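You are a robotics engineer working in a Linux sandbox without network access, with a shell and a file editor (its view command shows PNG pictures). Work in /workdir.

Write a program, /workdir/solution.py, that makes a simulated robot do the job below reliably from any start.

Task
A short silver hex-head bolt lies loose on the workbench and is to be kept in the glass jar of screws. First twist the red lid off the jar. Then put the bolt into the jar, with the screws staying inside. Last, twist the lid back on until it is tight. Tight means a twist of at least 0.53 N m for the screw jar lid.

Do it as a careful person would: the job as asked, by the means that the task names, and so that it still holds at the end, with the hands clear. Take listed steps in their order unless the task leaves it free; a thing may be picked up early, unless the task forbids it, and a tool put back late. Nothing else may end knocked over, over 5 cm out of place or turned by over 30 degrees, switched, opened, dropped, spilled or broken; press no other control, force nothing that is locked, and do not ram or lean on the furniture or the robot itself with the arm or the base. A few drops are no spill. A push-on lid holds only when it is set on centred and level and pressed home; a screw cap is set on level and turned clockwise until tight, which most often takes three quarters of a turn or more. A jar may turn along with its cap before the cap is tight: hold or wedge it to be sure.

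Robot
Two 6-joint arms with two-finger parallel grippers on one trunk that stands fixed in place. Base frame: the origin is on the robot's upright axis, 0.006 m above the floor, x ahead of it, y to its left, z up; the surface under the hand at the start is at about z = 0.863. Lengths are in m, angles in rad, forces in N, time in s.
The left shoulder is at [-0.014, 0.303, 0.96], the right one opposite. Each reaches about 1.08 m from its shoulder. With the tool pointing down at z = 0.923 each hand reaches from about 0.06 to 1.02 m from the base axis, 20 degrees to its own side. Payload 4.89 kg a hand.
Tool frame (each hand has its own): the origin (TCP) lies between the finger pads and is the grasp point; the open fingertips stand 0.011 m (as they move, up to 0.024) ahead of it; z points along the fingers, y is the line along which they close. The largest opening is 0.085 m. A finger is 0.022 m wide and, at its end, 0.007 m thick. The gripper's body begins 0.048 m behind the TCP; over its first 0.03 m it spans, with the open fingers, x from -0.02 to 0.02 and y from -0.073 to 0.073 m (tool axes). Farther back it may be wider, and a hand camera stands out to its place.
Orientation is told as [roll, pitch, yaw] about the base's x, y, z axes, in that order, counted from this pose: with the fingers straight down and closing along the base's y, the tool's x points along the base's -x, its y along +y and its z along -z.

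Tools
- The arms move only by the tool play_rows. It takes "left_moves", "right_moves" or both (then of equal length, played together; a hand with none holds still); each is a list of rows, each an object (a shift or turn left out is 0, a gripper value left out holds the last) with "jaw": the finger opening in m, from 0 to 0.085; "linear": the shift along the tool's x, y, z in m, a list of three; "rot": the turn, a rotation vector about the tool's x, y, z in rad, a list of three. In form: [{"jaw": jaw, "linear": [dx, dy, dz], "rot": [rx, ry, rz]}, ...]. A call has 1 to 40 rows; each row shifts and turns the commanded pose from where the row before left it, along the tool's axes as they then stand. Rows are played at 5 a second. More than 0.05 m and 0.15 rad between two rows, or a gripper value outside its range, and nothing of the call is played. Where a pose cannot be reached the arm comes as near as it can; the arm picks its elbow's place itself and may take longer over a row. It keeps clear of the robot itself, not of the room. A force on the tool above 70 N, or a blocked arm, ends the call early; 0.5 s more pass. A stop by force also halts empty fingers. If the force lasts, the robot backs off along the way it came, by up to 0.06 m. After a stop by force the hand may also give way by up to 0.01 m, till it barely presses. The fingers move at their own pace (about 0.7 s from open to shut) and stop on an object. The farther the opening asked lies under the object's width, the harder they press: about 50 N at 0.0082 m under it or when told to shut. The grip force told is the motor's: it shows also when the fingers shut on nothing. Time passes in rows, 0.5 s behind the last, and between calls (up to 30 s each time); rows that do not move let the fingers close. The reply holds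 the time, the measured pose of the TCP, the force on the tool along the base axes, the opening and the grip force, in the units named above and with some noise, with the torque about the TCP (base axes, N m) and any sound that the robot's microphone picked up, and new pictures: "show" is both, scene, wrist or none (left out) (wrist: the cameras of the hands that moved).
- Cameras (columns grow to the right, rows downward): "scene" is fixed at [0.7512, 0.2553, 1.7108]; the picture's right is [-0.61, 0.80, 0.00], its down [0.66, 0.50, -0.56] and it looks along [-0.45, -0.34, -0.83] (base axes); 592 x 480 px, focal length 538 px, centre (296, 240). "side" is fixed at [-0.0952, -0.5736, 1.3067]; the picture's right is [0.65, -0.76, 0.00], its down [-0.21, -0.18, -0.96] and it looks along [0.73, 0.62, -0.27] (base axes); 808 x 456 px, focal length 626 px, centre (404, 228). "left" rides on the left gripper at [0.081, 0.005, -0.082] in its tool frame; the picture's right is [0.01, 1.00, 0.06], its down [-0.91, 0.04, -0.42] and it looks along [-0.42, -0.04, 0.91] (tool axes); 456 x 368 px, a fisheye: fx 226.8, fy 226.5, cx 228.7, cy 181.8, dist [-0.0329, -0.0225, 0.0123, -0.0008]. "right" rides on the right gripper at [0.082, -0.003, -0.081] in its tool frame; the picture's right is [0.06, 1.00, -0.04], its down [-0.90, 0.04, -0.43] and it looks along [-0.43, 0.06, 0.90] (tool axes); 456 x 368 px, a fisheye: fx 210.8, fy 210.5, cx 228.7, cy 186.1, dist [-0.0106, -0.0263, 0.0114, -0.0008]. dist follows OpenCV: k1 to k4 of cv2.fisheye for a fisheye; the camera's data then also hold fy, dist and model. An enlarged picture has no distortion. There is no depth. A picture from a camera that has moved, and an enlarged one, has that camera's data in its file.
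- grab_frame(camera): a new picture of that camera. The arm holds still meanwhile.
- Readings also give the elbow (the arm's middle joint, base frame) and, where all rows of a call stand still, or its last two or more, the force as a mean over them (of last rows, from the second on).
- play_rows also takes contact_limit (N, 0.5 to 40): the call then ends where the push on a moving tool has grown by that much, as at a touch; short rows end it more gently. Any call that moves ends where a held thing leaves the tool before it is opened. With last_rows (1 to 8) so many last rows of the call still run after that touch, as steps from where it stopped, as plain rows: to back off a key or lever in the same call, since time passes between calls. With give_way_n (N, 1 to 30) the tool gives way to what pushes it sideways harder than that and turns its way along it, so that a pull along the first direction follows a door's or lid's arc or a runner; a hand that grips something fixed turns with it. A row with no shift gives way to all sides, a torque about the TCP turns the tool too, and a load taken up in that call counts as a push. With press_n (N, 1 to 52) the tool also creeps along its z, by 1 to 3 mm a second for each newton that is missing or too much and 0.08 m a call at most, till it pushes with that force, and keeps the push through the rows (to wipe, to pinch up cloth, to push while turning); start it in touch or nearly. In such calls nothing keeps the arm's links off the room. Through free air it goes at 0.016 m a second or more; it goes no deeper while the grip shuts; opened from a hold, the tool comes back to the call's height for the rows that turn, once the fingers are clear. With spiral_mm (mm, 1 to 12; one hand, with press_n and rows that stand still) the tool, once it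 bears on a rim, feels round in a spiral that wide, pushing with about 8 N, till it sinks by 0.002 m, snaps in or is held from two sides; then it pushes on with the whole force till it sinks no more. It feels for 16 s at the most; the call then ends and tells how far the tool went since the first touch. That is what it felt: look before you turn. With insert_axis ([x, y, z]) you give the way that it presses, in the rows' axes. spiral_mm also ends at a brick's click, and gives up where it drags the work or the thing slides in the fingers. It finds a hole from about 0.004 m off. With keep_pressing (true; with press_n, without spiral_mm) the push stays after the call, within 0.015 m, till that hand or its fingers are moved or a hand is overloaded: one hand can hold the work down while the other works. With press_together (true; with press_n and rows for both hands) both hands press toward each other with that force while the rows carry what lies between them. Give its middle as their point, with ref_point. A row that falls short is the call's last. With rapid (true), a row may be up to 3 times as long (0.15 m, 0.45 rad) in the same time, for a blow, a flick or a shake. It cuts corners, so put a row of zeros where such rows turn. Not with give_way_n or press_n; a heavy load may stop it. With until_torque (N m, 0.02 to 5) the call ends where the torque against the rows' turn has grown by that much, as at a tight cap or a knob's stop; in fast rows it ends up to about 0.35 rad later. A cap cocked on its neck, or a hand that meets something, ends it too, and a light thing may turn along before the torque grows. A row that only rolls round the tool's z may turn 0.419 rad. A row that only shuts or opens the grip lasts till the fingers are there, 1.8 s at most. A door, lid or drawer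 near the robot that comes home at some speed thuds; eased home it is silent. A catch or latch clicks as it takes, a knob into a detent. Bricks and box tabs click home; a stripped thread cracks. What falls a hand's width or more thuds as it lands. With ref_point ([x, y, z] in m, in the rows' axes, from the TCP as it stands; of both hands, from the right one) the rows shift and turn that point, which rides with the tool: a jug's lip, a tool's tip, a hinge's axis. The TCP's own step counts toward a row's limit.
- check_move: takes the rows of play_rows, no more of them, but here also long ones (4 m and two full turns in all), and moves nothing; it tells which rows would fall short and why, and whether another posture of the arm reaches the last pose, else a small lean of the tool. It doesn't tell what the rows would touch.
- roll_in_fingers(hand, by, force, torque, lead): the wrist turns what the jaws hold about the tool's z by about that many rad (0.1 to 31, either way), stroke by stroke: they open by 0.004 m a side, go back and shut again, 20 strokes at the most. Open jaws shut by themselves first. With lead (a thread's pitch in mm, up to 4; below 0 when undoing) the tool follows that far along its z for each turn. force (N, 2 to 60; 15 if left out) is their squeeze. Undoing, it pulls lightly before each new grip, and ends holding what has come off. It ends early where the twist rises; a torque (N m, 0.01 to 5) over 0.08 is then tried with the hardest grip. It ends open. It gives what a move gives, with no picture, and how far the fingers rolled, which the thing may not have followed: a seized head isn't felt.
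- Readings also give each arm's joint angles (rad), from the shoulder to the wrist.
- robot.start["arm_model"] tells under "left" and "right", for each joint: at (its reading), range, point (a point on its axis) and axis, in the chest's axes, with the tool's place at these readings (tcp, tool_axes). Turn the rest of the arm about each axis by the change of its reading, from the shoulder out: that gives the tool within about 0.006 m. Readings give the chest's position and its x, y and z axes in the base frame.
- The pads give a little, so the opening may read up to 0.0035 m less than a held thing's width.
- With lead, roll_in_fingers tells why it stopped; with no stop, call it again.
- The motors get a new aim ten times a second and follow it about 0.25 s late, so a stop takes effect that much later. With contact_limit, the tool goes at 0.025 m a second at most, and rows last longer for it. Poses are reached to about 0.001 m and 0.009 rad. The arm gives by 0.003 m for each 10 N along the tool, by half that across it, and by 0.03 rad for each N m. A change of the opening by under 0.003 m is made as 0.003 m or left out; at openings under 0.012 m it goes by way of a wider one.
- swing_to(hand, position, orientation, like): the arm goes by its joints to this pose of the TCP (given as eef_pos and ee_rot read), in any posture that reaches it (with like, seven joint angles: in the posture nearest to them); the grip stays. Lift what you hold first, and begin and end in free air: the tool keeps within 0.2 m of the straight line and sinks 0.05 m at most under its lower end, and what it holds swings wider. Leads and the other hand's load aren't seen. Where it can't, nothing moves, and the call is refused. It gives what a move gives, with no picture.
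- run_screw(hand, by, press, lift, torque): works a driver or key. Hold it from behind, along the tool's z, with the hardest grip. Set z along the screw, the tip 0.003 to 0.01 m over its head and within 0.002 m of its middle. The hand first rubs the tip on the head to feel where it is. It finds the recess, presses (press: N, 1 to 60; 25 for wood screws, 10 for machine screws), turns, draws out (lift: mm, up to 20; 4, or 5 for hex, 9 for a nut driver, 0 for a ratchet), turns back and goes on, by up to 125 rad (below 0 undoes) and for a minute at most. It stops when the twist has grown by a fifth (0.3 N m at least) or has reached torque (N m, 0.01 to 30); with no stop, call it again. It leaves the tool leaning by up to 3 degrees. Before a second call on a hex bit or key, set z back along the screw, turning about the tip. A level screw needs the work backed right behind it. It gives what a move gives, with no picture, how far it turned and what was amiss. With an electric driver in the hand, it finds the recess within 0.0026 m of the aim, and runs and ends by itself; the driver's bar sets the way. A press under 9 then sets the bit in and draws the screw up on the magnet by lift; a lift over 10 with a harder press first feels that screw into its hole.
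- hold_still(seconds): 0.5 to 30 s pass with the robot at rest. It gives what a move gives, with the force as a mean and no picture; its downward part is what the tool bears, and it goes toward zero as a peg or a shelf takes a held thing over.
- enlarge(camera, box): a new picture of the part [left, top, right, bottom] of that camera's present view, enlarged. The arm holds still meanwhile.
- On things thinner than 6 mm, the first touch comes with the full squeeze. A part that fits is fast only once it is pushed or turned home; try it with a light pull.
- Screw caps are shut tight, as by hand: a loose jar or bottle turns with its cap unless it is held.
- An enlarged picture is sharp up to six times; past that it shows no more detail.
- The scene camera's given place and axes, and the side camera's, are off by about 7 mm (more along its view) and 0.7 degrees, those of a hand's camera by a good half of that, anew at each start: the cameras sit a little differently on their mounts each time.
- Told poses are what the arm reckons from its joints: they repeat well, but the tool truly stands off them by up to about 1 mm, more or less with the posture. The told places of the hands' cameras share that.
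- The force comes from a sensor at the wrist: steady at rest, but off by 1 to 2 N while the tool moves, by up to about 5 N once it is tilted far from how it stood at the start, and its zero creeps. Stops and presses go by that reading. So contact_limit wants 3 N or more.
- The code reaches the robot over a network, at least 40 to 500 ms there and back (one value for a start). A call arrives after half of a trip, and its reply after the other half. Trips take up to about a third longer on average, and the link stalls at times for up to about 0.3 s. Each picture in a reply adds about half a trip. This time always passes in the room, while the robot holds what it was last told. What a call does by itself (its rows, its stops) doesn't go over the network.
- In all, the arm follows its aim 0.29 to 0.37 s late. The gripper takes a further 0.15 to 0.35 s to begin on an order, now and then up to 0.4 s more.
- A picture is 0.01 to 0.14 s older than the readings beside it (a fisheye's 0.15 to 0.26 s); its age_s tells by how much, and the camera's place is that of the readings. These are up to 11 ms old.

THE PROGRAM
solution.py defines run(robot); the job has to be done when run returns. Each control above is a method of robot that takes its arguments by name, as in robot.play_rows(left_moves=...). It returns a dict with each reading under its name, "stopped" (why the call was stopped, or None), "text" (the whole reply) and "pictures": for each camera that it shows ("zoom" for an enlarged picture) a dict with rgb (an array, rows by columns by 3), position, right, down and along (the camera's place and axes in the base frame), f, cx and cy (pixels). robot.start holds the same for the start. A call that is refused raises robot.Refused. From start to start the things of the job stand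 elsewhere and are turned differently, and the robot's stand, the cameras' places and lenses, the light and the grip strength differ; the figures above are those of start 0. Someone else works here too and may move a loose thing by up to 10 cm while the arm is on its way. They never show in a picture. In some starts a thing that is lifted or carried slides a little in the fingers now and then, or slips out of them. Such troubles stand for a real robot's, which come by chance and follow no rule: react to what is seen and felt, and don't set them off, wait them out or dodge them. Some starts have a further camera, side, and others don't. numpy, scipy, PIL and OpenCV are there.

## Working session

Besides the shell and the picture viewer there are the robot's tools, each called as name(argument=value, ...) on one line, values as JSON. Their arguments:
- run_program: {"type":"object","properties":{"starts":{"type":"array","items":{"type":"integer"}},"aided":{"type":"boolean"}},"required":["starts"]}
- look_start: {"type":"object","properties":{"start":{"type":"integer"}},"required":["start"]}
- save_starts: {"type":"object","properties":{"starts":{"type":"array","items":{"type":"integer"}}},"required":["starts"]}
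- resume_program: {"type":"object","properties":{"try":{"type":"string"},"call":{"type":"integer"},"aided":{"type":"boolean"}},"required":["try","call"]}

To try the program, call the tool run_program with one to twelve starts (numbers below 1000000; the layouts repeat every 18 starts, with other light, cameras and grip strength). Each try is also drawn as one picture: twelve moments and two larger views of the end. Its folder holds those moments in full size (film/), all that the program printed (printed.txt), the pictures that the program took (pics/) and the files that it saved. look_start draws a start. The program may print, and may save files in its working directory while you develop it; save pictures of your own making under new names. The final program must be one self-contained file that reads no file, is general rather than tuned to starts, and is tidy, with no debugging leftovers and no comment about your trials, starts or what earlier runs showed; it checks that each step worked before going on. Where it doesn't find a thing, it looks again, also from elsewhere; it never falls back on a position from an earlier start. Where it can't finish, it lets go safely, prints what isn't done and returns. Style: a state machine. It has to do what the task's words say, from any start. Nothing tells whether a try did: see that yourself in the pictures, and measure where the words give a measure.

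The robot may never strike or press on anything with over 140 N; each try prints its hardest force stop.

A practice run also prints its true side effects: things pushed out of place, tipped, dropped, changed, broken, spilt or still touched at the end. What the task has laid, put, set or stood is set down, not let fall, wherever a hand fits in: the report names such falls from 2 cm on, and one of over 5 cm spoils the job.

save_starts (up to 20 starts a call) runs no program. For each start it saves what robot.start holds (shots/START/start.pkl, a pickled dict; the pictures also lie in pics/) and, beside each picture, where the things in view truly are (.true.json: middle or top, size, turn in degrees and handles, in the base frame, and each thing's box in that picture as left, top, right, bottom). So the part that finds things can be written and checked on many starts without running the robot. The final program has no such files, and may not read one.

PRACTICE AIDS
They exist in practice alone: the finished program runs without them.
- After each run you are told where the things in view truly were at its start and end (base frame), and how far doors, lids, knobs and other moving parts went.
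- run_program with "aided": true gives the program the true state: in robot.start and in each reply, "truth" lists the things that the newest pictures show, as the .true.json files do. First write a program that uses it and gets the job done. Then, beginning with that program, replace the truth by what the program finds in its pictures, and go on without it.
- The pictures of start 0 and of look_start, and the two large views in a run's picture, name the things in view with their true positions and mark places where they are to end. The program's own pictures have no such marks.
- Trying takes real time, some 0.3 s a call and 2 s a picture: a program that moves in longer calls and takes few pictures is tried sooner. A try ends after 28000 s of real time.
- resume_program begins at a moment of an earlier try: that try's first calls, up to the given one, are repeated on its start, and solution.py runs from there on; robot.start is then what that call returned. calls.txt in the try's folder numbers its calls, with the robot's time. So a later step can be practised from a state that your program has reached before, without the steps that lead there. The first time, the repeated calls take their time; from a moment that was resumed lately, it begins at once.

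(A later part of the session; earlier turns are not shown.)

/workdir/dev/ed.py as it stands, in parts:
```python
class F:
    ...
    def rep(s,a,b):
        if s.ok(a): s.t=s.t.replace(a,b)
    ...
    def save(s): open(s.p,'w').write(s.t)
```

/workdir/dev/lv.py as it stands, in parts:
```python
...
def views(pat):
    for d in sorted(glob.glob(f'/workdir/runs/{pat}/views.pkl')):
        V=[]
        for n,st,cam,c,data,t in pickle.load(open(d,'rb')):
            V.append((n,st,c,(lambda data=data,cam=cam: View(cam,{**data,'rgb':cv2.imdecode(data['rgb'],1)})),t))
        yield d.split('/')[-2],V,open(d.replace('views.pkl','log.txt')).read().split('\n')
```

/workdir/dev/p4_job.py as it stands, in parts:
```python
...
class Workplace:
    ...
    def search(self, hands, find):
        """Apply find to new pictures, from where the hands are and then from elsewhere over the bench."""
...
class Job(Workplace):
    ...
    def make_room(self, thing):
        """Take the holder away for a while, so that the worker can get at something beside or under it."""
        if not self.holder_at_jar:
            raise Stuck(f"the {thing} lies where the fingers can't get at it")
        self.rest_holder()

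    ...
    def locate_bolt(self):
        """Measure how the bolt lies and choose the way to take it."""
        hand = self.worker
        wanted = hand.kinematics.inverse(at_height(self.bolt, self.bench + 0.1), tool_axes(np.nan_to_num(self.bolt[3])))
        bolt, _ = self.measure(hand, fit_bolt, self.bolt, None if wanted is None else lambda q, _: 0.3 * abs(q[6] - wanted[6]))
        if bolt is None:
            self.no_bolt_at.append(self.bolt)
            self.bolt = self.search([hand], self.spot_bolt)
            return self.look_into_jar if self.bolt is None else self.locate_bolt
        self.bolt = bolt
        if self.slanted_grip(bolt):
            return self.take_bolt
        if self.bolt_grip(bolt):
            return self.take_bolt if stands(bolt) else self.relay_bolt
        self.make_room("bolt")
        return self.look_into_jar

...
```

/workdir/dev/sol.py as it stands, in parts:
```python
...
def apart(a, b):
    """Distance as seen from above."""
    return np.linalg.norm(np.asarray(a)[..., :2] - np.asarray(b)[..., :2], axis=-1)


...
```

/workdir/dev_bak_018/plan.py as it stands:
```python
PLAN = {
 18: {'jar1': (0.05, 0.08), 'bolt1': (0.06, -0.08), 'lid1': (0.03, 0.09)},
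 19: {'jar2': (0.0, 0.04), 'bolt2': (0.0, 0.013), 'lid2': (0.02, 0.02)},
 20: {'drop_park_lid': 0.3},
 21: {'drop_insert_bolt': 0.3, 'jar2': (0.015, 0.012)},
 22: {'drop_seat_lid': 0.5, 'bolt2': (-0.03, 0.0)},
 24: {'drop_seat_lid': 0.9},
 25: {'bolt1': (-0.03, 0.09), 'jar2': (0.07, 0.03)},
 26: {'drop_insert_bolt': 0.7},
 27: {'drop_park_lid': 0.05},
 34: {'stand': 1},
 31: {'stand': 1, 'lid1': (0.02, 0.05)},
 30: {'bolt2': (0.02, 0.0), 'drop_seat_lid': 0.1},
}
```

```bash
cd /workdir/dev && cat p2_vis.py
```

```text
# ---------------------------------------------------------------- seeing

class View:
    """A picture with its camera."""

    def __init__(self, name, data, correction=0.0):
        self.name, self.rgb = name, np.asarray(data["rgb"], np.uint8)
        self.correction = correction
        self.position = np.array(data["position"], float) + correction
        self.axes = np.array([data["right"], data["down"], data["along"]], float)
        self.focal = np.array([data["f"], data.get("fy", data["f"])], float)
        self.centre = np.array([data["cx"], data["cy"]], float)
        self.fisheye = [*data["dist"][::-1], 1.0] if data.get("model") == "fisheye" else None
        self.size = np.array(self.rgb.shape[1::-1])

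    def project(self, points):
        d = (np.asarray(points, float) - self.position) @ self.axes.T
        if self.fisheye is None:
            scale = 1 / np.maximum(d[..., 2], 1e-3)
        else:
            r = np.maximum(np.hypot(d[..., 0], d[..., 1]), 1e-9)
            angle = np.arctan2(r, d[..., 2])
            scale = angle * np.polyval(self.fisheye, np.minimum(angle, 1.5) ** 2) / r
        return self.centre + self.focal * d[..., :2] * scale[..., None]

    def rays(self, pixels):
        d = (np.asarray(pixels, float) - self.centre) / self.focal
        if self.fisheye is not None:
            angle = r = np.maximum(np.linalg.norm(d, axis=-1, keepdims=True), 1e-9)
            for _ in range(8):
                angle = r / np.polyval(self.fisheye, angle ** 2)
            d = d * np.tan(np.minimum(angle, 1.55)) / r
        d = np.concatenate([d, np.ones_like(d[..., :1])], -1) @ self.axes
        return d / np.linalg.norm(d, axis=-1, keepdims=True)

    def on_plane(self, pixels, z):
        d = self.rays(pixels)
        return self.position + d * (z - self.position[2]) / np.minimum(d[..., 2:], -1e-3)

    def shows(self, pixels, margin=2):
        inside = np.all((pixels >= margin) & (pixels <= self.size - 1 - margin), -1)
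        if self.fisheye is not None:
            inside &= np.linalg.norm(pixels - self.centre, axis=-1) < self.size[0] / 2 - 8 - margin
        return inside

    def plan(self, middle, half, cell):
        """The level plane through middle as a map (rows along x, columns along y): colours, what is seen, places."""
        nx, ny = np.broadcast_to(np.round(np.asarray(half) / cell).astype(int), 2)
        i, j = np.mgrid[-nx:nx + 1, -ny:ny + 1]
        places = middle + cell * np.dstack([i, j, 0 * i])
        pixels = self.project(places).astype(np.float32)
        rgb = cv2.remap(self.rgb, pixels[..., 0], pixels[..., 1], cv2.INTER_LINEAR, borderMode=cv2.BORDER_REPLICATE)
        return rgb, self.shows(pixels), places


def blur(image, sigma):
    return cv2.GaussianBlur(image.astype(np.float32), (0, 0), sigma)


def disc(radius):
    r = int(round(radius))
    return cv2.getStructuringElement(cv2.MORPH_ELLIPSE, (2 * r + 1, 2 * r + 1))


def wood_colour(view):
    """The usual colour of the bench in this picture."""
    u, v = np.mgrid[4:view.size[0]:8, 4:view.size[1]:8].reshape(2, -1)
    colours = view.rgb[v, u].astype(float) + 1
    near = np.all(np.abs(view.on_plane(np.c_[u, v], BENCH_Z)[:, :2] - AREA_MIDDLE) < 0.7 * AREA_HALF, axis=1)
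    plain = (colours @ [1, -2, 1] < 0.2 * colours[:, 0]) & (colours[:, 1] > 0.6 * np.percentile(colours[:, 1], 80))
    return np.median(colours[plain & near if np.sum(plain & near) > 50 else plain], axis=0) if plain.any() else WOOD


def redness(rgb, wood):
    """Near 0 on wood and grey things, up to about 0.8 on the lid, whatever the colour of the light."""
    balanced = blur(rgb, 0.9) * (WOOD / wood)
    return ((balanced @ [1, -2, 1]) / (balanced[..., 0] + 25)).astype(np.float32)


def lid_outline(top, axes=np.eye(3)):
    """Points on the lid's upper and lower edge; the third of the axes points up through it."""
    angles = np.arange(120) * math.pi / 60
    edge = top + LID_RADIUS * (np.outer(np.cos(angles), axes[:, 0]) + np.outer(np.sin(angles), axes[:, 1]))
    return np.vstack([edge, edge - LID_HEIGHT * axes[:, 2]])


def lid_shape(view, top):
    """The pixels that the level lid would cover."""
    hull = cv2.convexHull(view.project(lid_outline(top)).round().astype(np.int32))
    return cv2.fillConvexPoly(np.zeros(view.rgb.shape[:2], np.uint8), hull, 1) > 0


def lid_sightings(view, z):
    """Red patches of the lid's size and shape, as (weight, place of the top), if that is at height z."""
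    red, found = redness(view.rgb, wood_colour(view)), []
    for level in (0.07, 0.12, 0.2, 0.35):
        mask = cv2.morphologyEx((red > level).astype(np.uint8), cv2.MORPH_OPEN, disc(2))
        count, labels, stats, centres = cv2.connectedComponentsWithStats(mask)
        for k in np.flatnonzero(stats[1:, cv2.CC_STAT_AREA] > 80) + 1:
            top = at_height(view.on_plane(centres[k], z - LID_HEIGHT / 2), z)
            if np.any(np.abs(top[:2] - AREA_MIDDLE) > AREA_HALF):
                continue
            shape, patch = lid_shape(view, top), labels == k
            overlap = np.sum(patch & shape) / np.sum(patch | shape)
            if overlap > 0.5:
                found.append((overlap ** 4 * min(1.0, np.percentile(red[patch], 85) / 0.3), top))
    return [s for s in found if not any(t[0] > s[0] and np.linalg.norm(t[1] - s[1]) < 0.04 for t in found)]


def find_lid(views, z):
    """Roughly where the top of the red lid is, given its likely height; None if no picture shows it."""
    sightings = [s for view in views for s in lid_sightings(view, z)]
    groups = [[s for s in sightings if np.linalg.norm(s[1] - top) < 0.05] for _, top in sightings]
    best = max(groups, key=lambda group: sum(s[0] for s in group), default=[])
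    if sum(s[0] for s in best) < 0.15:
        return None
    return np.average([s[1] for s in best], axis=0, weights=[s[0] for s in best])


def fit_circle(view, rough):
    """Middle of the red lid, or of the red ring on the jar's neck, seen from straight above; None if absent."""
    wood, cell = wood_colour(view), 0.001
    rgb, seen, places = view.plan(rough, 0.07, cell)
    red = np.clip(redness(rgb, wood), 0, 0.3) * seen
    distance = np.hypot(*np.mgrid[-42:43, -42:43]) * cell
    best = (-1.0, None, None)
    for radius in LID_RADIUS * np.arange(0.88, 1.13, 0.03):
        inner, outer = (np.float32(abs(distance - radius - shift) < 0.0012) for shift in (-0.0014, 0.003))
        score = cv2.filter2D(red.astype(np.float32), -1, inner / inner.sum() - outer / outer.sum(), borderType=cv2.BORDER_CONSTANT)
        if score.max() > best[0]:
            best = (score.max(), places.reshape(-1, 3)[np.argmax(score)], radius)
    _, middle, radius = best
    spokes = np.array([heading(a) for a in np.arange(90) * 2 * math.pi / 90])
    radii = radius + np.arange(-0.003, 0.003, 0.0001)
    pixels = view.project(middle + spokes[:, None] * radii[:, None])
    profiles = map_coordinates(redness(view.rgb, wood), [pixels[..., 1], pixels[..., 0]], order=1, mode="nearest")
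    drop = profiles[:, :-8] - profiles[:, 8:]
    edge = (middle + spokes * radii[4 + np.argmax(drop, axis=1), None])[drop.max(axis=1) > 0.03]
    if len(edge) < 50:
        return None
    fit = least_squares(lambda c: apart(edge, c) - c[2], [*middle[:2], radius], loss="cauchy", f_scale=0.0003, x_scale=0.001)
    return at_height(fit.x, rough[2]) if np.sum(abs(fit.fun) < 0.0006) >= 50 else None


def lid_from_the_side(view, expected):
    """Where the lid is, by the bearings of its two sides in a level view; None if it isn't about there."""
    mask = cv2.morphologyEx(np.uint8(redness(view.rgb, wood_colour(view)) > 0.3), cv2.MORPH_OPEN, disc(3))
    labels = cv2.connectedComponents(mask)[1]
    there = labels[lid_shape(view, expected)]
    if np.count_nonzero(there) <= 0.15 * len(there):
        return None
    rays = view.rays(np.argwhere(labels == np.argmax(np.bincount(there[there > 0])))[:, ::-1])
    right, left = np.percentile(np.arctan2(rays[:, 1], rays[:, 0]), [0.2, 99.8])
    return at_height(view.position + heading((left + right) / 2) * LID_RADIUS / math.sin((left - right) / 2), expected[2])


def lid_in_fingers(view, p, R):
    """The gripped lid's top in the tool's axes and its tilt about the tool's y, by its outline; None if that is hidden."""
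    red = redness(view.rgb, WOOD)
    pixel = np.linalg.norm(view.position - p) / view.focal[0]
    mask = cv2.morphologyEx(np.uint8(red > 0.55 * np.percentile(red, 88)), cv2.MORPH_OPEN, disc(0.007 / pixel))
    contours = cv2.findContours(mask, cv2.RETR_EXTERNAL, cv2.CHAIN_APPROX_NONE)[0]
    if not contours:
        return None
    rough = max(contours, key=cv2.contourArea)[::4, 0]
    spokes = rough[:, None] + (rough - rough.mean(0))[:, None] * np.linspace(-0.1, 0.1, 61)[:, None]
    drops = -np.gradient(map_coordinates(red, [spokes[..., 1], spokes[..., 0]], order=3, mode="nearest"), axis=1)
    ways = np.array([heading(a)[:2] for a in np.arange(120) * math.pi / 60]).T
    extents = spokes[np.arange(len(rough)), np.argmax(drops, axis=1)] @ ways

    def misses(v):
        outline = lid_outline(p + R @ v[:3], R @ turn([0, v[3], 0]) @ DOWN)
        return np.max(extents - np.max(view.project(outline) @ ways, axis=0), axis=1) * pixel

    pose = [0, 0, LID_GRIP, 0]
    for scale in (0.003, 0.001, 0.0003):
        pose = least_squares(misses, pose, loss="cauchy", f_scale=scale, x_scale=[0.001, 0.001, 0.001, 0.03]).x
    note('inhand', pose, np.mean(abs(misses(pose)) < 0.0006))  # DEV
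    return pose if np.mean(abs(misses(pose)) < 0.0006) > 0.6 else None


def bar(length, width, angle, cell, size, shift=(0.0, 0.0)):
    """A soft-edged rectangle about the middle of a small map."""
    i, j = np.mgrid[-size:size + 1, -size:size + 1] * cell - np.reshape(shift[:2], (2, 1, 1))
    along, across = i * math.cos(angle) + j * math.sin(angle), j * math.cos(angle) - i * math.sin(angle)
    return (np.clip((length / 2 - abs(along)) / cell + 0.5, 0, 1) * np.clip((width / 2 - abs(across)) / cell + 0.5, 0, 1)).astype(np.float32)


def plan_without_lid(view, middle, half, cell):
    """Like View.plan, with everything red painted over in the colour of the bench."""
    rgb, seen, places = view.plan(middle, half, cell)
    wood = wood_colour(view)
    rgb[cv2.dilate(np.uint8(redness(rgb, wood) > 0.25), disc(0.0012 / cell)) > 0] = np.minimum(wood, 255)
    return rgb, seen, places


def steel_map(rgb, cell):
    """How much greyer than the wood round it each cell of a map is, and how much it differs at all."""
    wood = cv2.medianBlur(rgb, int(0.06 / cell) | 1)
    change = np.log((blur(rgb, 0.7) + 12) / (wood + 12.0))
    greyer = change[..., 2] - change[..., 0]
    return greyer.astype(np.float32), np.abs(change.mean(-1)).astype(np.float32)


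def bolt_candidates(views, bench, possible, count=6):
    """Of the possible places, those that show something like a small grey bar on plain wood, the likeliest first."""
    cell, total = 0.002, 0.0
    for view in views:
        rgb, seen, places = plan_without_lid(view, at_height(AREA_MIDDLE, bench + SHANK / 2), AREA_HALF, cell)
        greyer, shade = steel_map(rgb, cell)
        odd = np.minimum(np.maximum(greyer, 0) + 0.35 * shade, 0.35)
        busy = np.minimum(np.abs(greyer) + 0.35 * shade, 0.35)
        score = 0.0
        for angle in np.arange(12) * math.pi / 12:
            inner = bar(BOLT_LENGTH - 0.004, SHANK, angle, cell, 24)
            around = bar(BOLT_LENGTH + 0.036, 0.046, angle, cell, 24) - bar(BOLT_LENGTH + 0.016, 0.026, angle, cell, 24)
            score = np.maximum(score, cv2.filter2D(odd, -1, inner / inner.sum()) - 2 * cv2.filter2D(busy, -1, around / around.sum()))
        total = total + blur(cv2.dilate(score * seen, disc(0.010 / cell)), 0.004 / cell)
    total, found = total * possible(places), []
    for _ in range(count):
        k = np.unravel_index(np.argmax(total), total.shape)
        found.append(places[k])
        total[np.linalg.norm(places - places[k], axis=-1) < 0.04] = 0
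    return found


def thread_stripes(view, bolt):
    """The contrast of the fine, even stripes that a thread makes along the shank."""
    along, step = heading(bolt[3]), 0.0002
    lines = bolt[:3] + np.outer(np.arange(-0.014, 0.016, step), along) + np.arange(-3, 4)[:, None, None] * 0.001 * np.cross(UP, along)
    pixels = view.project(lines)
    light = map_coordinates(np.log(view.rgb.mean(-1) + 12), [pixels[..., 1], pixels[..., 0]], order=1, mode="nearest")
    taper = np.hanning(light.shape[1])
    spectrum = abs(np.fft.rfft((light - light.mean(1, keepdims=True)) * taper, 512)).mean(0) / taper.sum()
    per_mm = np.fft.rfftfreq(512, step * 1000)
    band = spectrum[(per_mm > 0.28) & (per_mm < 0.62)]
    return band.max() - 2 * np.median(band)


def match_bolt(view, rough):
    """The best match for the bolt near a place, lying or standing: how alike it is, up to about 1, and the bolt."""
    cell, size = 0.0008, 42
    fine, _, _ = plan_without_lid(view, rough, 0.072, cell / 2)
    rgb, seen, places = plan_without_lid(view, rough, 0.072, cell)
    greyer, shade = steel_map(rgb, cell)
    light = np.log(fine.mean(-1) + 12)
    glitter = blur(abs(blur(light, 0.7) - blur(light, 2.5)), 1.5)[::2, ::2]
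    steel = np.float32(np.clip((greyer + 0.15 * shade + glitter) / 0.25, 0, 1) * seen)

    def likeness(part, outline, angle, shift=np.zeros(2)):
        length, width, head = outline
        at_head = shift - heading(angle)[:2] * (length - head) / 2
        shape = np.maximum(bar(length, width, angle, cell, size, shift), bar(head, HEAD, angle, cell, size, at_head))
        window = bar(length + 0.014, HEAD + 0.009, angle, cell, size, shift)
        shape = (shape - shape.sum() / window.sum()) * window
        match, total, squares = (cv2.matchTemplate(a, k, cv2.TM_CCORR) for a, k in ((part, shape), (part, window), (part ** 2, window)))
        return match / np.linalg.norm(shape) / np.sqrt(np.maximum(squares - total ** 2 / window.sum(), 0) + 0.01 * window.sum())

    def best(outline, angles):
        scores = np.array([likeness(steel, outline, angle) for angle in angles])
        n, i, j = np.unravel_index(np.argmax(scores), scores.shape)
        part = steel[i:i + 2 * size + 1, j:j + 2 * size + 1]
        fit = minimize(lambda v: -likeness(part, outline, angles[n] + 0.06 * v[2], v[:2] * cell).item(), np.zeros(3),
                       method="Nelder-Mead", options={"initial_simplex": np.eye(4, 3), "xatol": 0.05, "fatol": 1e-3})
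        return -fit.fun, np.array([*(places[i + size, j + size, :2] + fit.x[:2] * cell), rough[2], wrap(angles[n] + 0.06 * fit.x[2])])

    lying = best((BOLT_LENGTH, SHANK, HEAD_LENGTH), np.arange(48) * math.pi / 24)
    foot, height = lying[1][:2], view.position[2] - rough[2]
    nearer = height / (height - BOLT_LENGTH + SHANK / 2)
    for _ in range(3):
        slant = (foot - view.position[:2]) * (nearer - 1)
        length = min(np.linalg.norm(slant) + HEAD, BOLT_LENGTH)
        score, middle = best((length, SHANK * nearer ** 0.7, HEAD - 0.002), [math.atan2(slant[1], slant[0])])
        foot = middle[:2] - slant / 2
    smooth = 1 - np.clip(thread_stripes(view, lying[1]) / 0.008, 0, 1)
    around = np.log(rgb[abs(apart(places, middle) - 0.04) < 0.008] + 12.0)
    mottled = np.std(around[:, 0] - around[:, 2])
    note('boltfit', lying[0], smooth, score, mottled)  # DEV
    standing = np.array([*foot, rough[2], math.nan])
    return max((lying[0] + 0.08 - 0.2 * smooth, lying[1]), (score - 0.06 - 0.8 * mottled, standing), key=lambda m: m[0])


def fit_bolt(view, rough):
    likeness, bolt = match_bolt(view, rough)
    return bolt if likeness >= 0.66 else None


def jar_contents(view, ring):
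    """A map of the open jar that is dark over the thin screws and light over anything broad."""
    cell = 0.0004
    light = np.log(view.plan(ring - UP * (RING_TOP - SCREWS_TOP), 0.034, cell)[0].mean(-1) + 12)
    inside = np.hypot(*np.indices(light.shape) - len(light) // 2) * cell < 0.031
    broad = cv2.erode(blur(light, 1.5), disc(0.002 / cell))
    return (broad - np.median(broad[inside])) * inside


def bolt_was_added(before, after):
    """Whether a broad bar now lies where only screws could be seen before."""
    bars = [bar(0.024, 0.004, angle, 0.0004, 32) for angle in np.arange(18) * math.pi / 18]
    lighter = max(cv2.filter2D(after - before, -1, b / b.sum()).max() for b in bars)
    note('added', lighter)  # DEV
    return lighter > 0.35


class BenchMap:
    """Where the bench top is, and how far each place on it is from the things that lie about."""

    CELL = 0.004
    MIDDLE, HALF = np.array([0.56, 0.0]), np.array([0.36, 0.64])

    def __init__(self, views, bench, jar, bolt):
        middle, steps, plain = at_height(self.MIDDLE, bench), [], []
        for view in views:
            rgb, seen, places = view.plan(middle, self.HALF, self.CELL)
            shade = np.log(blur(rgb, 1.0) + 20)
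            steps.append((np.linalg.norm(np.gradient(shade, axis=0), axis=-1), seen))
            plain.append(seen & self.bare(rgb, wood_colour(view)))
        self.places = places[..., :2]
        self.inward, self.edge = self.front_edge(steps, [jar[:2], bolt[:2]])
        beyond = self.depth(self.places) < 0.025
        own = (np.linalg.norm(self.places - jar[:2], axis=-1) < 0.052) | (np.linalg.norm(self.places - bolt[:2], axis=-1) < 0.04)
        free = np.any([cv2.morphologyEx((p | beyond | own).astype(np.uint8), cv2.MORPH_OPEN, disc(0.036 / self.CELL)) for p in plain], axis=0)
        self.gap = cv2.distanceTransform(cv2.medianBlur(free.astype(np.uint8), 5), cv2.DIST_L2, 5) * self.CELL

    @staticmethod
    def bare(rgb, wood):
        """Cells of the bench's colour with no outline in them; scratches and soft stains don't count."""
        change = np.log((cv2.medianBlur(rgb, 5) + 20.0) / (wood + 20))
        slope = np.linalg.norm(np.gradient(blur(change, 0.8), axis=(0, 1)), axis=(0, -1))
        return (slope < 0.075) & (np.abs(change[..., 0] - change[..., 2]) < 0.25) & (change.mean(-1) > -0.55)

    def front_edge(self, steps, on_bench):
        """The long straight outline in front of things known to be on the bench: its inward normal and offset."""
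        best = (-1.0, None, None)
        offsets, along = np.arange(0.24, 0.66, self.CELL), np.arange(-0.45, 0.45, 0.01)
        for angle in np.arange(-0.45, 0.45, 0.01):
            inward = heading(angle)[:2]
            i, j = self.index(offsets[:, None, None] * inward + along[:, None] * [-inward[1], inward[0]])
            score = 0.0
            for step, seen in steps:
                strength = np.sum(np.minimum(step, 0.1)[i, j] * seen[i, j], axis=1) / (seen[i, j].sum(axis=1) + 15)
                score = score + maximum_filter1d(strength, 5) + 0.2 * strength
            score = score * (offsets < np.min(np.dot(on_bench, inward)))
            if score.max() > best[0]:
                best = (score.max(), inward, offsets[np.argmax(score)])
        return best[1:]

    def index(self, points):
        cells = np.round((np.asarray(points)[..., :2] - self.places[0, 0]) / self.CELL).astype(int)
        return tuple(np.moveaxis(np.clip(cells, 0, np.array(self.places.shape[:2]) - 1), -1, 0))

    def depth(self, points):
        """How far behind the front edge the points are."""
        return np.asarray(points)[..., :2] @ self.inward - self.edge

    def room(self, points):
        """How far the points are from other things, seen from above."""
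        return self.gap[self.index(points)]
```

```bash
cd /workdir && cat lg; cat dev/build.sh; cat dev/plan.py | head -40; cat dev/faults.py; ./lg 024 31 | head -120
```

```text
#!/bin/bash
# lg RUN START [v] : short log
d=/workdir/runs/$(printf %03d $((10#$1)))_start$2
if [ "$3" = v ]; then sed -E 's/ +jar\[/ J[/; s/stopped in row ([0-9]+) \([a-z]+ hand\): the force on the tool changed[^J]*/TOUCH\1 /; s/, /,/g; s/([^0-9])0\./\1./g' $d/log.txt | cut -c1-250; else grep -v '^  \.' $d/log.txt | sed -E 's/ +jar\[[^]]*\][^ ]*//; s/, /,/g; s/ +/ /g; s/([^0-9])0\./\1./g' | cut -c1-200; fi
#!/bin/bash
# build.sh [extra.py] : dev build ; build.sh final : clean build
cd /workdir/dev
cat p0_head.py p1_kin.py p2_vis.py p3_hand.py p4_job.py devtail.py > sol.py
if [ "$1" = final ]; then cat p0_head.py p1_kin.py p2_vis.py p3_hand.py p4_job.py | grep -v '# DEV$' > ../solution.py
else cat sol.py $1 > ../solution.py; fi
python3 -m py_compile ../solution.py && wc -l ../solution.py
PLAN = {
 20: {'drop_park_lid': 0.3},
 21: {'drop_insert_bolt': 0.6},
 23: {'drop_insert_bolt': 0.8, 'miss_relay_bolt': (0.0, 0.013)},
 24: {'drop_seat_lid': 0.9},
 26: {'drop_insert_bolt': 0.7},
 27: {'drop_insert_bolt': 0.5},
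 28: {'drop_seat_lid': 0.5},
 29: {'drop_insert_bolt': 0.95},
 31: {'drop_insert_bolt': 0.75},
 32: {'drop_relay_bolt': 0.5, 'drop_insert_bolt': 0.45},
 33: {'drop_seat_lid': 0.3, 'drop_insert_bolt': 0.65},
 48: {'drop_insert_bolt': 0.85},
}

class dev_job(Job):
    """Practice only: puts the program's beliefs off, or lets go of its load, once."""
    def __init__(self, robot):
        super().__init__(robot)
        d = robot.start
        s = _KEYS.get(tuple(d['left_eef_pos']) + tuple(round(float(x), 4) for x in d['pictures']['scene']['position']))
        self.todo = dict(PLAN.get(s, {}))
    def once(self, k):
        v = self.todo.pop(k, None)
        if v is not None: note('!FAULT', k, v)
        return v
    def measure_jar(self):
        v = self.once('jar1')
        if v: self.jar[:2] += v
        return super().measure_jar()
    def hold_jar(self):
        v = self.once('jar2')
        if v: self.jar[:2] += v
        return super().hold_jar()
    def locate_bolt(self):
        v = self.once('bolt1')
        if v: self.bolt[:2] += v
        return super().locate_bolt()
    def pinch_bolt(self, pose, width):
        v = self.once('miss_' + _R[0].state)
        if v: pose = (pose[0] + pose[1] @ [v[0], v[1], 0] * [1, 1, 0], pose[1])
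        return super().pinch_bolt(pose, width)
    def take_lid(self):
        v = self.once('lid1')
        if v: self.lid[:2] += v
        return super().take_lid()
    def lid_pose(self, top, *a, **k):
        if _R[0].state == 'take_lid':
            v = self.once('lid2')
            if v: top[:2] += v
        return super().lid_pose(top, *a, **k)
    def travel(self, hand, p, R, jaw=None):
        v = hand.load and self.once('drop_' + _R[0].state)
        if v:
            plain = hand.follow
            def follow(poses, jaw=None, settle=0, **o):
                del hand.follow
                k = int(len(poses) * v)
                plain(poses[:max(k, 1)])
                return plain(poses[max(k, 1):], jaw=hand.width + 0.008, settle=2)
            hand.follow = follow
        return super().travel(hand, p, R, jaw)
STATE survey #0 t=0 bolt[.534,.265,.877]y-81t0 lid[.619,-.341,.963]y129t0
boltfit .8139 .0000 .7855 .0187
survey [ .6251 -.3345 .868 ] [ .5515 .2713 .873 -1.3819] left .4640 [1. .]
STATE measure_jar #5 t=5.4 bolt[.534,.265,.877]y-81t0 lid[.619,-.341,.963]y129t0
measured fit_circle [ .6166 -.341 .97 ]
measured fit_circle [ .6207 -.3393 .97 ]
measured fit_circle [ .6205 -.3437 .97 ]
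calibrated [ .6191 -.3414 .0012 -.0023] [-.0001 -. . -.0001 . .0001]
bench .8682
STATE hold_jar #18 t=31.6 bolt[.534,.265,.877]y-81t0 lid[.619,-.341,.963]y129t0
bearing .2500 [-.548 -.349 . 2.26 .272 -.775 -.052]
side [ .6236 -.3413 .9702] [.0002 .001 .0043]
slide [-.0295 .1674 . ]
STATE unscrew #29 t=60.1 bolt[.534,.265,.877]y-81t0 lid[.59,-.172,.963]y129t0
measured fit_circle [ .5909 -.1754 .9702]
measured fit_circle [ .5879 -.1686 .9702]
measured fit_circle [ .5862 -.1704 .9702]
calibrated [ .5894 -.172 .0004 -.0037] [ . . . -.0001 -. . ]
STATE park_lid #46 t=104.0 bolt[.534,.265,.877]y-81t0 lid[.59,-.172,.992]y98t0
STATE look_into_jar #50 t=120.8 bolt[.534,.265,.877]y-81t0 lid[.568,-.048,.876]y-96t0
measured fit_circle [ .5897 -.172 .9532]
STATE locate_bolt #53 t=125.3 bolt[.534,.265,.877]y-81t0 lid[.568,-.048,.876]y-96t0
boltfit .8557 .0000 .6849 .0369
measured fit_bolt [ .534 .2652 .8732 -1.3905]
boltfit .8574 .0000 .7362 .0363
measured fit_bolt [ .5344 .2658 .8732 -1.3962]
STATE take_bolt #60 t=134.6 bolt[.534,.265,.877]y-81t0 lid[.568,-.048,.876]y-96t0
pinch [. . .0003] .0100 -.6600
STATE insert_bolt #68 t=152.4 bolt[.534,.27,.902]y-80t0 lid[.568,-.048,.876]y-96t0
!FAULT drop_insert_bolt .7500
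 !EXTRA #71 {'heard': 'thud'} None
STATE recover #71 t=159.6 bolt[.496,-.117,.876]y-131t90 lid[.568,-.048,.876]y-96t0
STATE look_into_jar #73 t=164.2 bolt[.496,-.117,.876]y-131t90 lid[.568,-.048,.876]y-96t0
measured fit_circle [ .5896 -.1722 .9532]
added .1426
STATE locate_bolt #77 t=170.5 bolt[.496,-.117,.876]y-131t90 lid[.568,-.048,.876]y-96t0
boltfit .6169 1.0000 .4693 .1065
measured fit_bolt None
boltfit .2929 1.0000 .2447 .0400
boltfit .5198 .0000 .4813 .0619
boltfit .4918 1.0000 .4418 .1452
boltfit .5825 1.0000 .5982 .0693
boltfit .7097 .0000 .7456 .1024
STATE locate_bolt #87 t=174.1 bolt[.496,-.117,.876]y-131t90 lid[.568,-.048,.876]y-96t0
boltfit .6498 1.0000 .6876 .1411
measured fit_bolt None
boltfit .6470 1.0000 .6846 .1399
boltfit .7231 .0000 .7486 .1082
boltfit .6450 1.0000 .7309 .1525
boltfit .6174 1.0000 .4617 .1013
boltfit .4842 .0000 .5373 .1205
boltfit .6465 1.0000 .6770 .1502
boltfit .4092 1.0000 .3179 .0472
boltfit .5199 1.0000 .2260 .0197
boltfit .5488 1.0000 .4458 .1378
boltfit .5107 1.0000 .5015 .0865
boltfit .6355 1.0000 .5503 .1610
boltfit .6778 .0000 .5167 .0751
boltfit .5857 1.0000 .5238 .1415
boltfit .5428 1.0000 .4993 .1161
boltfit .5026 .0000 .5178 .1746
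boltfit .5685 1.0000 .4119 .1021
boltfit .5624 .7837 .4698 .1233
STATE locate_bolt #109 t=186.5 bolt[.496,-.117,.876]y-131t90 lid[.568,-.048,.876]y-96t0
boltfit .6458 1.0000 .6845 .1436
measured fit_bolt None
boltfit .6554 1.0000 .4160 .1228
boltfit .6426 1.0000 .6871 .1429
boltfit .7256 .0000 .7550 .1091
boltfit .6400 1.0000 .5371 .1204
boltfit .6191 1.0000 .4507 .1025
boltfit .4036 1.0000 .3019 .0279
boltfit .4696 1.0000 .1795 .0196
boltfit .4793 1.0000 .5285 .1188
boltfit .5376 1.0000 .4147 .1383
boltfit .4992 1.0000 .4961 .0859
boltfit .6343 1.0000 .6532 .1417
boltfit .6710 .0000 .5031 .0735
boltfit .5823 1.0000 .5083 .1435
boltfit .5506 1.0000 .5027 .1155
boltfit .5244 .2554 .5388 .1780
boltfit .5664 .8861 .4165 .1016
boltfit .5590 .9937 .4910 .1244
STATE locate_bolt #131 t=203.5 bolt[.496,-.117,.876]y-131t90 lid[.568,-.048,.876]y-96t0
boltfit .6432 1.0000 .6863 .1431
measured fit_bolt None
boltfit .6471 1.0000 .6807 .1404
boltfit .7275 .0000 .7587 .1088
boltfit .6531 1.0000 .4152 .1224
boltfit .6410 1.0000 .5361 .1202
boltfit .6110 1.0000 .4495 .1034
boltfit .4205 1.0000 .3210 .0293
boltfit .5263 .9994 .2067 .0197
boltfit .4786 1.0000 .5263 .1186
boltfit .5461 1.0000 .3819 .1407
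boltfit .5064 1.0000 .5004 .0857
boltfit .6295 1.0000 .6671 .1417
boltfit .6778 .0000 .5057 .0755
boltfit .5830 1.0000 .5071 .1421
boltfit .5470 1.0000 .5059 .1166
boltfit .5247 1.0000 .5455 .1769
boltfit .5593 .7420 .4266 .1021
boltfit .5570 .9277 .4888 .1238
STATE locate_bolt #153 t=220.2 bolt[.496,-.117,.876]y-131t90 lid[.568,-.048,.876]y-96t0
boltfit .6387 1.0000 .6871 .1438
measured fit_bolt None
boltfit .6498 1.0000 .6876 .1429
boltfit .7250 .0000 .7544 .1083
boltfit .6544 1.0000 .4174 .1219
boltfit .6443 1.0000 .5363 .1204
boltfit .6130 1.0000 .4491 .1041
boltfit .4579 1.0000 .3292 .0301
boltfit .5434 .8288 .2288 .0195
boltfit .4810 1.0000 .5271 .1193
boltfit .5461 1.0000 .3813 .1400
boltfit .4990 1.0000 .4871 .0862
boltfit .6291 1.0000 .6652 .1413
boltfit .6790 .0000 .4995 .0738
boltfit .5819 1.0000 .5069 .1432
boltfit .5384 1.0000 .4997 .1160
```

```bash
cd /workdir && cat pv.py | head -50; ls runs/024_start31/pics | sed -n 1,60p | tr '\n' ' '; ./lg 024 24 | sed -n '/FAULT/,$p' | head -70
```

```text
import sys,pickle,cv2,numpy as np
# pv.py COLS H run:start:filter ... ; filter = comma list of call numbers or state name
cols,H=int(sys.argv[1]),int(sys.argv[2]); ims=[]
for a in sys.argv[3:]:
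    r,s,f=a.split(':'); V=pickle.load(open(f'/workdir/runs/{int(r):03d}_start{s}/views.pkl','rb'))
    for n,st,cam,c,d,t in V:
        if (f[0].isdigit() and str(n) in f.split(',')) or (st==f and c=='zoom'):
            im=cv2.imdecode(d['rgb'],1)[...,::-1]; k=H/max(im.shape[:2]); im=cv2.resize(im,None,fx=k,fy=k,interpolation=cv2.INTER_AREA)
            o=np.zeros((H,H,3),np.uint8); o[:im.shape[0],:im.shape[1]]=im[:H,:H]
            cv2.putText(o,f'{s}#{n} {cam}',(2,14),0,.5,(255,255,255),1); ims.append(o)
while len(ims)%cols: ims.append(ims[0]*0)
cv2.imwrite('/workdir/pics/m.png',np.vstack([np.hstack(ims[i:i+cols]) for i in range(0,len(ims),cols)]))
000_left.json 000_left.png 000_right.json 000_right.png 000_scene.json 000_scene.png 000_side.json 000_side.png 001_scene.json 001_scene.png 002_left.json 002_left.png 003_right.json 003_right.png 004_zoom.json 004_zoom.png 008_right.json 008_right.png 009_zoom.json 009_zoom.png 012_right.json 012_right.png 013_zoom.json 013_zoom.png 015_right.json 015_right.png 016_zoom.json 016_zoom.png 027_scene.json 027_scene.png 028_right.json 028_right.png 032_right.json 032_right.png 040_left.json 040_left.png 041_zoom.json 041_zoom.png 045_left.json 045_left.png 046_zoom.json 046_zoom.png 048_left.json 048_left.png 049_zoom.json 049_zoom.png 067_left.json 067_left.png 068_zoom.json 068_zoom.png 072_left.json 072_left.png 073_zoom.json 073_zoom.png 075_left.json 075_left.png 076_zoom.json 076_zoom.png 096_left.json 096_left.png !FAULT drop_seat_lid .9000
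 !EXTRA #105 {'heard': 'thud'} None
STATE recover #105 t=217.2 bolt[.581,.01,.913]y119t31 lid[.529,.06,.884]y-46t180
STATE seek_lid #107 t=222.0 bolt[.581,.01,.913]y119t31 lid[.529,.06,.884]y-46t180
measured fit_circle [.5882 .004 .9846]
STATE look_into_jar #112 t=223.8 bolt[.581,.01,.913]y119t31 lid[.529,.06,.884]y-46t180
measured fit_circle [.5877 .0044 .9606]
STATE take_lid #115 t=228.0 bolt[.581,.01,.913]y119t31 lid[.529,.06,.884]y-46t180
measured fit_circle [.5305 .0601 .8906]
letgo None
letgo None
letgo None
STATE take_lid #128 t=252.0 bolt[.581,.01,.913]y119t31 lid[.529,.06,.884]y-46t180
measured fit_circle [.5303 .0602 .8906]
inhand [-.0008 .0004 .0125 .0209] .8580
STATE park_lid #137 t=265.7 bolt[.581,.009,.913]y119t31 lid[.527,.063,.908]y-46t180
STATE look_into_jar #141 t=278.2 bolt[.581,.009,.913]y119t30 lid[.487,.079,.883]y64t180
measured fit_circle [.5879 .0043 .9606]
STATE hold_jar #144 t=280.7 bolt[.581,.009,.912]y119t30 lid[.487,.079,.883]y64t180
bearing .4000 [ .548 .009 . 1.951 .342 -1.719 .01 ]
STATE look_into_jar #151 t=304.0 bolt[.581,.009,.912]y119t30 lid[.487,.079,.883]y64t180
measured fit_circle [.5875 .0045 .9606]
STATE take_lid #154 t=307.4 bolt[.581,.009,.912]y119t30 lid[.487,.079,.883]y64t180
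measured fit_circle [.4879 .0797 .8906]
inhand [-.0016 .0001 .0135 .0203] .8571
STATE seat_lid #163 t=322.4 bolt[.581,.009,.912]y118t31 lid[.484,.082,.908]y64t180
inhand [-.0013 .0006 .0131 .022 ] .8035
slid [ .0003 .0004 -.0003 .0017]
seat .0131
seat .0131
 !EXTRA #171 {'the left tool went since the first touch': [.0018,.0056,.0]} None
!lag [.0025 .0052 .0002]
seat .0133
STATE park_lid #172 t=355.9 bolt[.581,.009,.912]y117t30 lid[.589,.01,1.006]y-101t180
STATE look_into_jar #177 t=372.0 bolt[.581,.009,.912]y117t30 lid[.487,.112,.883]y78t180
measured fit_circle [.5879 .0041 .9606]
STATE take_lid #181 t=377.7 bolt[.581,.009,.912]y117t30 lid[.487,.112,.883]y78t180
measured fit_circle [.4879 .1121 .8906]
inhand [-.0011 .0002 .0112 .0162] .8161
STATE seat_lid #191 t=393.6 bolt[.581,.009,.912]y117t30 lid[.485,.114,.909]y78t180
inhand [-.0013 .0007 .0112 .0136] .7955
slid [-.0002 .0005 . -.0026]
seat .0111
seat .0111
 !EXTRA #199 {'the left tool went since the first touch': [.0017,.0058,-.0001]} None
!lag [ .0015 .0055 -.0002]
seat .0110
STATE park_lid #200 t=427.3 bolt[.581,.009,.912]y117t29 lid[.589,.01,1.008]y-101t180
STATE look_into_jar #205 t=443.5 bolt[.581,.009,.912]y117t29 lid[.488,.112,.884]y78t179
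measured fit_circle [.5879 .0042 .9606]
STATE take_lid #208 t=447.8 bolt[.581,.009,.912]y117t29 lid[.488,.112,.884]y78t179
measured fit_circle [.4886 .112 .8906]
inhand [-.0009 .0004 .0124 .0245] .8000
STATE seat_lid #218 t=463.9 bolt[.581,.009,.912]y117t29 lid[.485,.116,.908]y79t180
inhand [-.0007 .0007 .012 .0283] .8382
slid [ .0003 .0003 -.0004 .0038]
seat .0123
seat .0123
 !EXTRA #226 {'the left tool went since the first touch': [.0057,-.0018,.0]} None
!lag [ .0058 -.0016 . ]
seat .0123
STATE park_lid #227 t=497.1 bolt[.581,.009,.912]y116t28 lid[.593,.002,1.008]y-101t180
STATE look_into_jar #232 t=513.3 bolt[.581,.009,.912]y116t29 lid[.487,.112,.883]y79t180
measured fit_circle [.5877 .0042 .9606]
STATE take_lid #235 t=517.5 bolt[.581,.009,.912]y116t28 lid[.487,.112,.883]y79t180
measured fit_circle [.4876 .1128 .8906]
inhand [-.0018 .0004 .0123 .0186] .8046
STATE seat_lid #246 t=534.9 bolt[.58,.009,.912]y116t29 lid[.484,.115,.908]y79t180
inhand [-.0022 .0001 .0094 .0134] .8011
slid [-.0004 -.0003 -.0029 -.0052]
```

```bash
cd /workdir && python3 - <<'E'
import pickle
V=pickle.load(open('/workdir/runs/024_start31/views.pkl','rb'))
print([(n,st,cam,c) for n,st,cam,c,d,t in V if 72<n<95])
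E
python3 pv.py 4 300 24:31:78,79,86,88,89,94
```

```text
[(76, 'look_into_jar', 'left', 'left'), (77, 'look_into_jar', 'left', 'zoom'), (79, 'locate_bolt', 'left', 'left'), (80, 'locate_bolt', 'left', 'zoom'), (81, 'locate_bolt', 'scene', 'scene'), (82, 'locate_bolt', 'left', 'left'), (83, 'locate_bolt', 'left', 'zoom'), (84, 'locate_bolt', 'scene', 'zoom'), (85, 'locate_bolt', 'left', 'zoom'), (86, 'locate_bolt', 'scene', 'zoom'), (87, 'locate_bolt', 'scene', 'zoom'), (89, 'locate_bolt', 'left', 'left'), (90, 'locate_bolt', 'left', 'zoom'), (91, 'locate_bolt', 'scene', 'scene'), (92, 'locate_bolt', 'left', 'left'), (93, 'locate_bolt', 'left', 'zoom'), (94, 'locate_bolt', 'scene', 'zoom')]
```

View /workdir/pics/m.png

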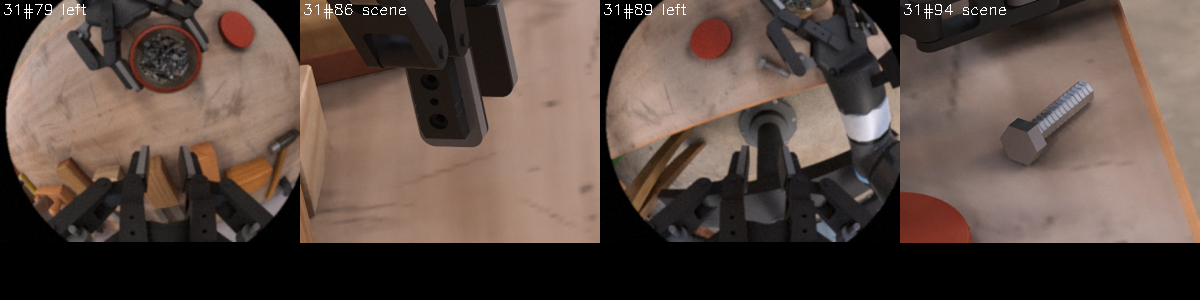

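```bash
cd /workdir/dev && cat ed.py && cat > edit.py <<'E'
from ed import F
f=F('p4_job.py')
f.rep('''            self.no_bolt_at.append(self.bolt)
            self.bolt = self.search([hand], self.spot_bolt)
            return self.look_into_jar if self.bolt is None else self.locate_bolt
        self.bolt = bolt
''','''            return self.seek_bolt
        self.bolt = bolt
''')
f.rep('''    def pinch_bolt(self, pose, width):
''','''    def seek_bolt(self):
        """The close look didn't show the bolt: it lies elsewhere, or the holder hides it from above."""
        self.no_bolt_at.append(self.bolt)
        self.bolt = self.search([self.worker], self.spot_bolt)
        if self.bolt is None:
            return self.look_into_jar
        if self.holder_at_jar and apart(self.bolt, np.array(self.no_bolt_at)).min() < 0.02:
            self.make_room("bolt")
            return self.look_into_jar
        return self.locate_bolt

    def pinch_bolt(self, pose, width):
''')
f.save()
E
python3 edit.py; cat devtail.py; cd /workdir; ./lg 024 28 v | sed -n '/STATE tighten/,$p' | tail -30
```

```text
class F:
    def __init__(s,p): s.p=p; s.t=open(p).read()
    def ok(s,a):
        if s.t.count(a)!=1: print('EDIT FAILED',s.t.count(a),repr(a[:90]))
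        return s.t.count(a)==1
    def rep(s,a,b):
        if s.ok(a): s.t=s.t.replace(a,b)
    def span(s,a,b,new):
        if s.ok(a): i=s.t.index(a); j=s.t.index(b,i+1); s.t=s.t[:i]+new+s.t[j:]
    def save(s): open(s.p,'w').write(s.t)


import pickle, time, traceback
np.set_printoptions(precision=4, suppress=True, linewidth=220)
_LOG = []
_R = [None]
def note(*a):
    _LOG.append(' '.join(f'{x:.4f}' if isinstance(x, (float, np.floating)) else str(x) for x in a))
    if a[0] == 'STATE' and _R[0]:
        _R[0].state = a[1]; _LOG[-1] += f'  #{_R[0].n} t={_R[0].clock} ' + _R[0].short()
class Spy:
    def __init__(self, robot):
        self.robot, self.start, self.Refused = robot, robot.start, robot.Refused
        self.truth, self.n, self.clock, self.state, self.views = {}, 0, 0, '', []
        self.see(robot.start)
    def see(self, r):
        for t in r.get('truth') or []: self.truth[t['name']] = t
    def short(self):
        return ' '.join(f"{n[-4:]}{t['centre']}y{t['yaw']:.0f}t{t['tilt']}" for n, t in self.truth.items() if 'jar' in n or 'bolt' in n)
    def __getattr__(self, name):
        def call(**kw):
            try:
                r = getattr(self.robot, name)(**kw)
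            except self.Refused as e:
                _LOG.append(f'  !REFUSED {name} {e}'); raise
            self.n += 1; self.see(r); self.clock = r.get('clock', self.clock)
            if name in ('play_rows', 'swing_to'):
                s = kw.get('hand') or ('left' if 'left_moves' in kw else 'right')
                ex = {k: v for k, v in r.items() if k not in self.start and k != 'truth' and 'mean' not in k and 'allow' not in k and 'stopped' not in k}
                _LOG.append(f"  .{self.n} {self.clock} {s[0]} n{len(kw.get(s + '_moves', []))} {r[s + '_eef_pos']} q6 {r[s + '_joint angles'][6]} w{r[s + '_gripper_width']} g{r[s + '_grasp_force']} f{r[s + '_force']} tz{r[s + '_ft_torque'][2]} {(r['stopped'] or '')[:110]} {self.short()}")
                if ex or (r['stopped'] and 'as was asked' not in r['stopped'] and 'torque grew' not in r['stopped']): _LOG.append(f"  !EXTRA #{self.n} {ex} {r['stopped']}")
            for c, v in (r.get('pictures') or {}).items():
                self.views.append((self.n, self.state, kw.get('camera'), c, {**v, 'rgb': cv2.imencode('.png', v['rgb'])[1]}, dict(self.truth)))
            return r
        return call
def run(robot):
    spy = _R[0] = Spy(robot); t = time.process_time()
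    try:
        globals().get('dev_job', Job)(spy).run()
    except Exception:
        _LOG.append('!CRASH ' + traceback.format_exc()); print(_LOG[-1])
    note('STATE', 'end'); note('cpu', time.process_time() - t)
    open('log.txt', 'w').write('\n'.join(_LOG) + '\n'); pickle.dump(spy.views, open('views.pkl', 'wb'))
  .211 437.7 l n32 [.4557,-.0469,.988] q6 -2.04 w.0604 g62.3 f[-1.3,1.5,-1.2] tz-.18 stopped in row 3 (left hand): the torque grew by the amount asked; the commanded pose is now the measured one J[.455,-.046,.926]y41t0 bolt[.452,-.038,.909]y145t15  l
  .212 439.1 l n3 [.4557,-.0469,.988] q6 -2.047 w.0604 g61.3 f[-.6,1.3,-1.4] tz.02 J[.455,-.046,.926]y40t0 bolt[.452,-.038,.909]y145t15  lid[.455,-.046,.971]y78t0
  .213 440.3 l n31 [.4556,-.047,.988] q6 -2.066 w.0604 g61.8 f[-.7,1.9,-.6] tz-.35 stopped in row 3 (left hand): the torque grew by the amount asked; the commanded pose is now the measured one J[.455,-.046,.926]y40t0 bolt[.451,-.039,.909]y145t15  lid
  .214 441.8 l n3 [.4556,-.0469,.9879] q6 -2.073 w.0604 g62.1 f[-.1,.1,-.9] tz-.03 J[.455,-.047,.926]y40t0 bolt[.452,-.039,.909]y144t15  lid[.455,-.047,.971]y77t0
  .215 443.0 l n30 [.4556,-.0471,.9879] q6 -2.084 w.0604 g61.5 f[-.2,.9,-1.3] tz.05 stopped in row 3 (left hand): the torque grew by the amount asked; the commanded pose is now the measured one J[.455,-.047,.926]y40t0 bolt[.452,-.039,.909]y144t15  li
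  .216 444.5 l n3 [.4556,-.0473,.9879] q6 -2.093 w.0604 g61.9 f[-.4,.8,-.5] tz.09 J[.455,-.047,.926]y39t0 bolt[.452,-.039,.909]y143t15  lid[.455,-.047,.971]y76t0
  .217 446.0 l n3 [.4555,-.0478,.988] q6 -2.1 w.0604 g61.8 f[-.4,.7,-.8] tz.44 J[.455,-.047,.926]y39t0 bolt[.452,-.039,.909]y143t15  lid[.455,-.047,.971]y75t0
  .218 447.5 l n3 [.4555,-.0478,.988] q6 -2.107 w.0604 g61.4 f[-.5,1.0,-.5] tz.63 J[.455,-.047,.926]y38t0 bolt[.452,-.039,.909]y143t14  lid[.455,-.047,.971]y75t0
  .219 449.1 l n3 [.4555,-.0478,.988] q6 -2.115 w.0604 g61.6 f[-1.3,.4,-.9] tz.88 J[.455,-.047,.926]y38t0 bolt[.452,-.039,.909]y142t15  lid[.455,-.047,.971]y74t0
  .220 450.5 l n3 [.4556,-.0479,.988] q6 -2.124 w.0604 g62.4 f[-.9,-.4,-1.2] tz1.14 J[.455,-.047,.926]y38t0 bolt[.452,-.039,.909]y142t14  lid[.455,-.047,.971]y74t0
twist 1.1600 19 4.8660 [ .    .06  .    .05  .03 -.08 -.04  .07 -.02  .06 -.1  -.01  .04 -.01  .11  .46  .65  .9   1.16]
  .221 452.4 l n3 [.4555,-.0479,.988] q6 -2.161 w.076 g.0 f[-.4,1.1,-1.8] tz.01 J[.455,-.047,.926]y39t0 bolt[.452,-.039,.909]y144t15  lid[.455,-.047,.971]y76t0
  .222 453.9 l n3 [.4553,-.0467,1.0277] q6 -2.161 w.076 g.0 f[-.7,1.0,-1.2] tz.0 J[.455,-.047,.926]y39t0 bolt[.451,-.039,.909]y144t15  lid[.455,-.047,.971]y76t0
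STATE finish  #222 t=453.9 J[.455,-.047,.926]y39t0 bolt[.451,-.039,.909]y144t15  lid[.455,-.047,.971]y76t0
  .223 459.5 l n23 [.3575,.3016,1.2019] q6 -.072 w.076 g.0 f[.1,.2,-1.2] tz.02 J[.455,-.047,.926]y39t0 bolt[.452,-.039,.909]y144t15  lid[.455,-.047,.971]y76t0
!lag [-.0025  .0016 -.0048]
  .224 461.0 l n3 [.3607,.3004,1.2061] q6 -.044 w.076 g.1 f[-.4,.4,-1.3] tz-.02 J[.455,-.047,.926]y39t0 bolt[.452,-.039,.909]y144t15  lid[.455,-.047,.971]y76t0
  .225 462.9 r n3 [.4533,-.0478,.9359] q6 .045 w.0852 g.1 f[-2.0,-1.3,-2.8] tz.23 J[.44,-.042,.926]y39t0 bolt[.437,-.034,.909]y143t15  lid[.44,-.042,.971]y76t0
  .227 465.0 r n4 [.4306,-.0488,.9361] q6 .051 w.0852 g.0 f[-1.2,-1.0,-2.6] tz.18 J[.44,-.042,.926]y39t0 bolt[.437,-.034,.909]y143t15  lid[.44,-.042,.971]y76t0
letgo [.     .0001 .0009]
  .229 467.1 r n4 [.4072,-.0489,.9357] q6 .056 w.0852 g.1 f[-1.0,-1.3,-2.8] tz.23 J[.44,-.042,.926]y39t0 bolt[.437,-.034,.908]y143t15  lid[.44,-.042,.971]y76t0
letgo [ .     -.      .0009]
  .231 469.1 r n4 [.3836,-.0497,.9354] q6 .063 w.0852 g.0 f[-1.5,-1.1,-3.1] tz.19 J[.44,-.042,.926]y39t0 bolt[.437,-.034,.908]y143t15  lid[.44,-.042,.971]y76t0
!lag [-.0009  .0064 -.0003]
letgo [ .0001 -.0001  .0011]
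  .233 471.7 r n7 [.382,-.0498,1.1252] q6 .065 w.0852 g.2 f[-1.5,-1.4,-3.1] tz.25 J[.44,-.042,.926]y39t0 bolt[.437,-.034,.908]y143t15  lid[.44,-.042,.971]y76t0
!lag [-.0025  .0063 -.0005]
lastlook .0182
STATE end  #235 t=471.7 J[.44,-.042,.926]y39t0 bolt[.437,-.034,.908]y143t15  lid[.44,-.042,.971]y76t0
cpu 10.5543
```

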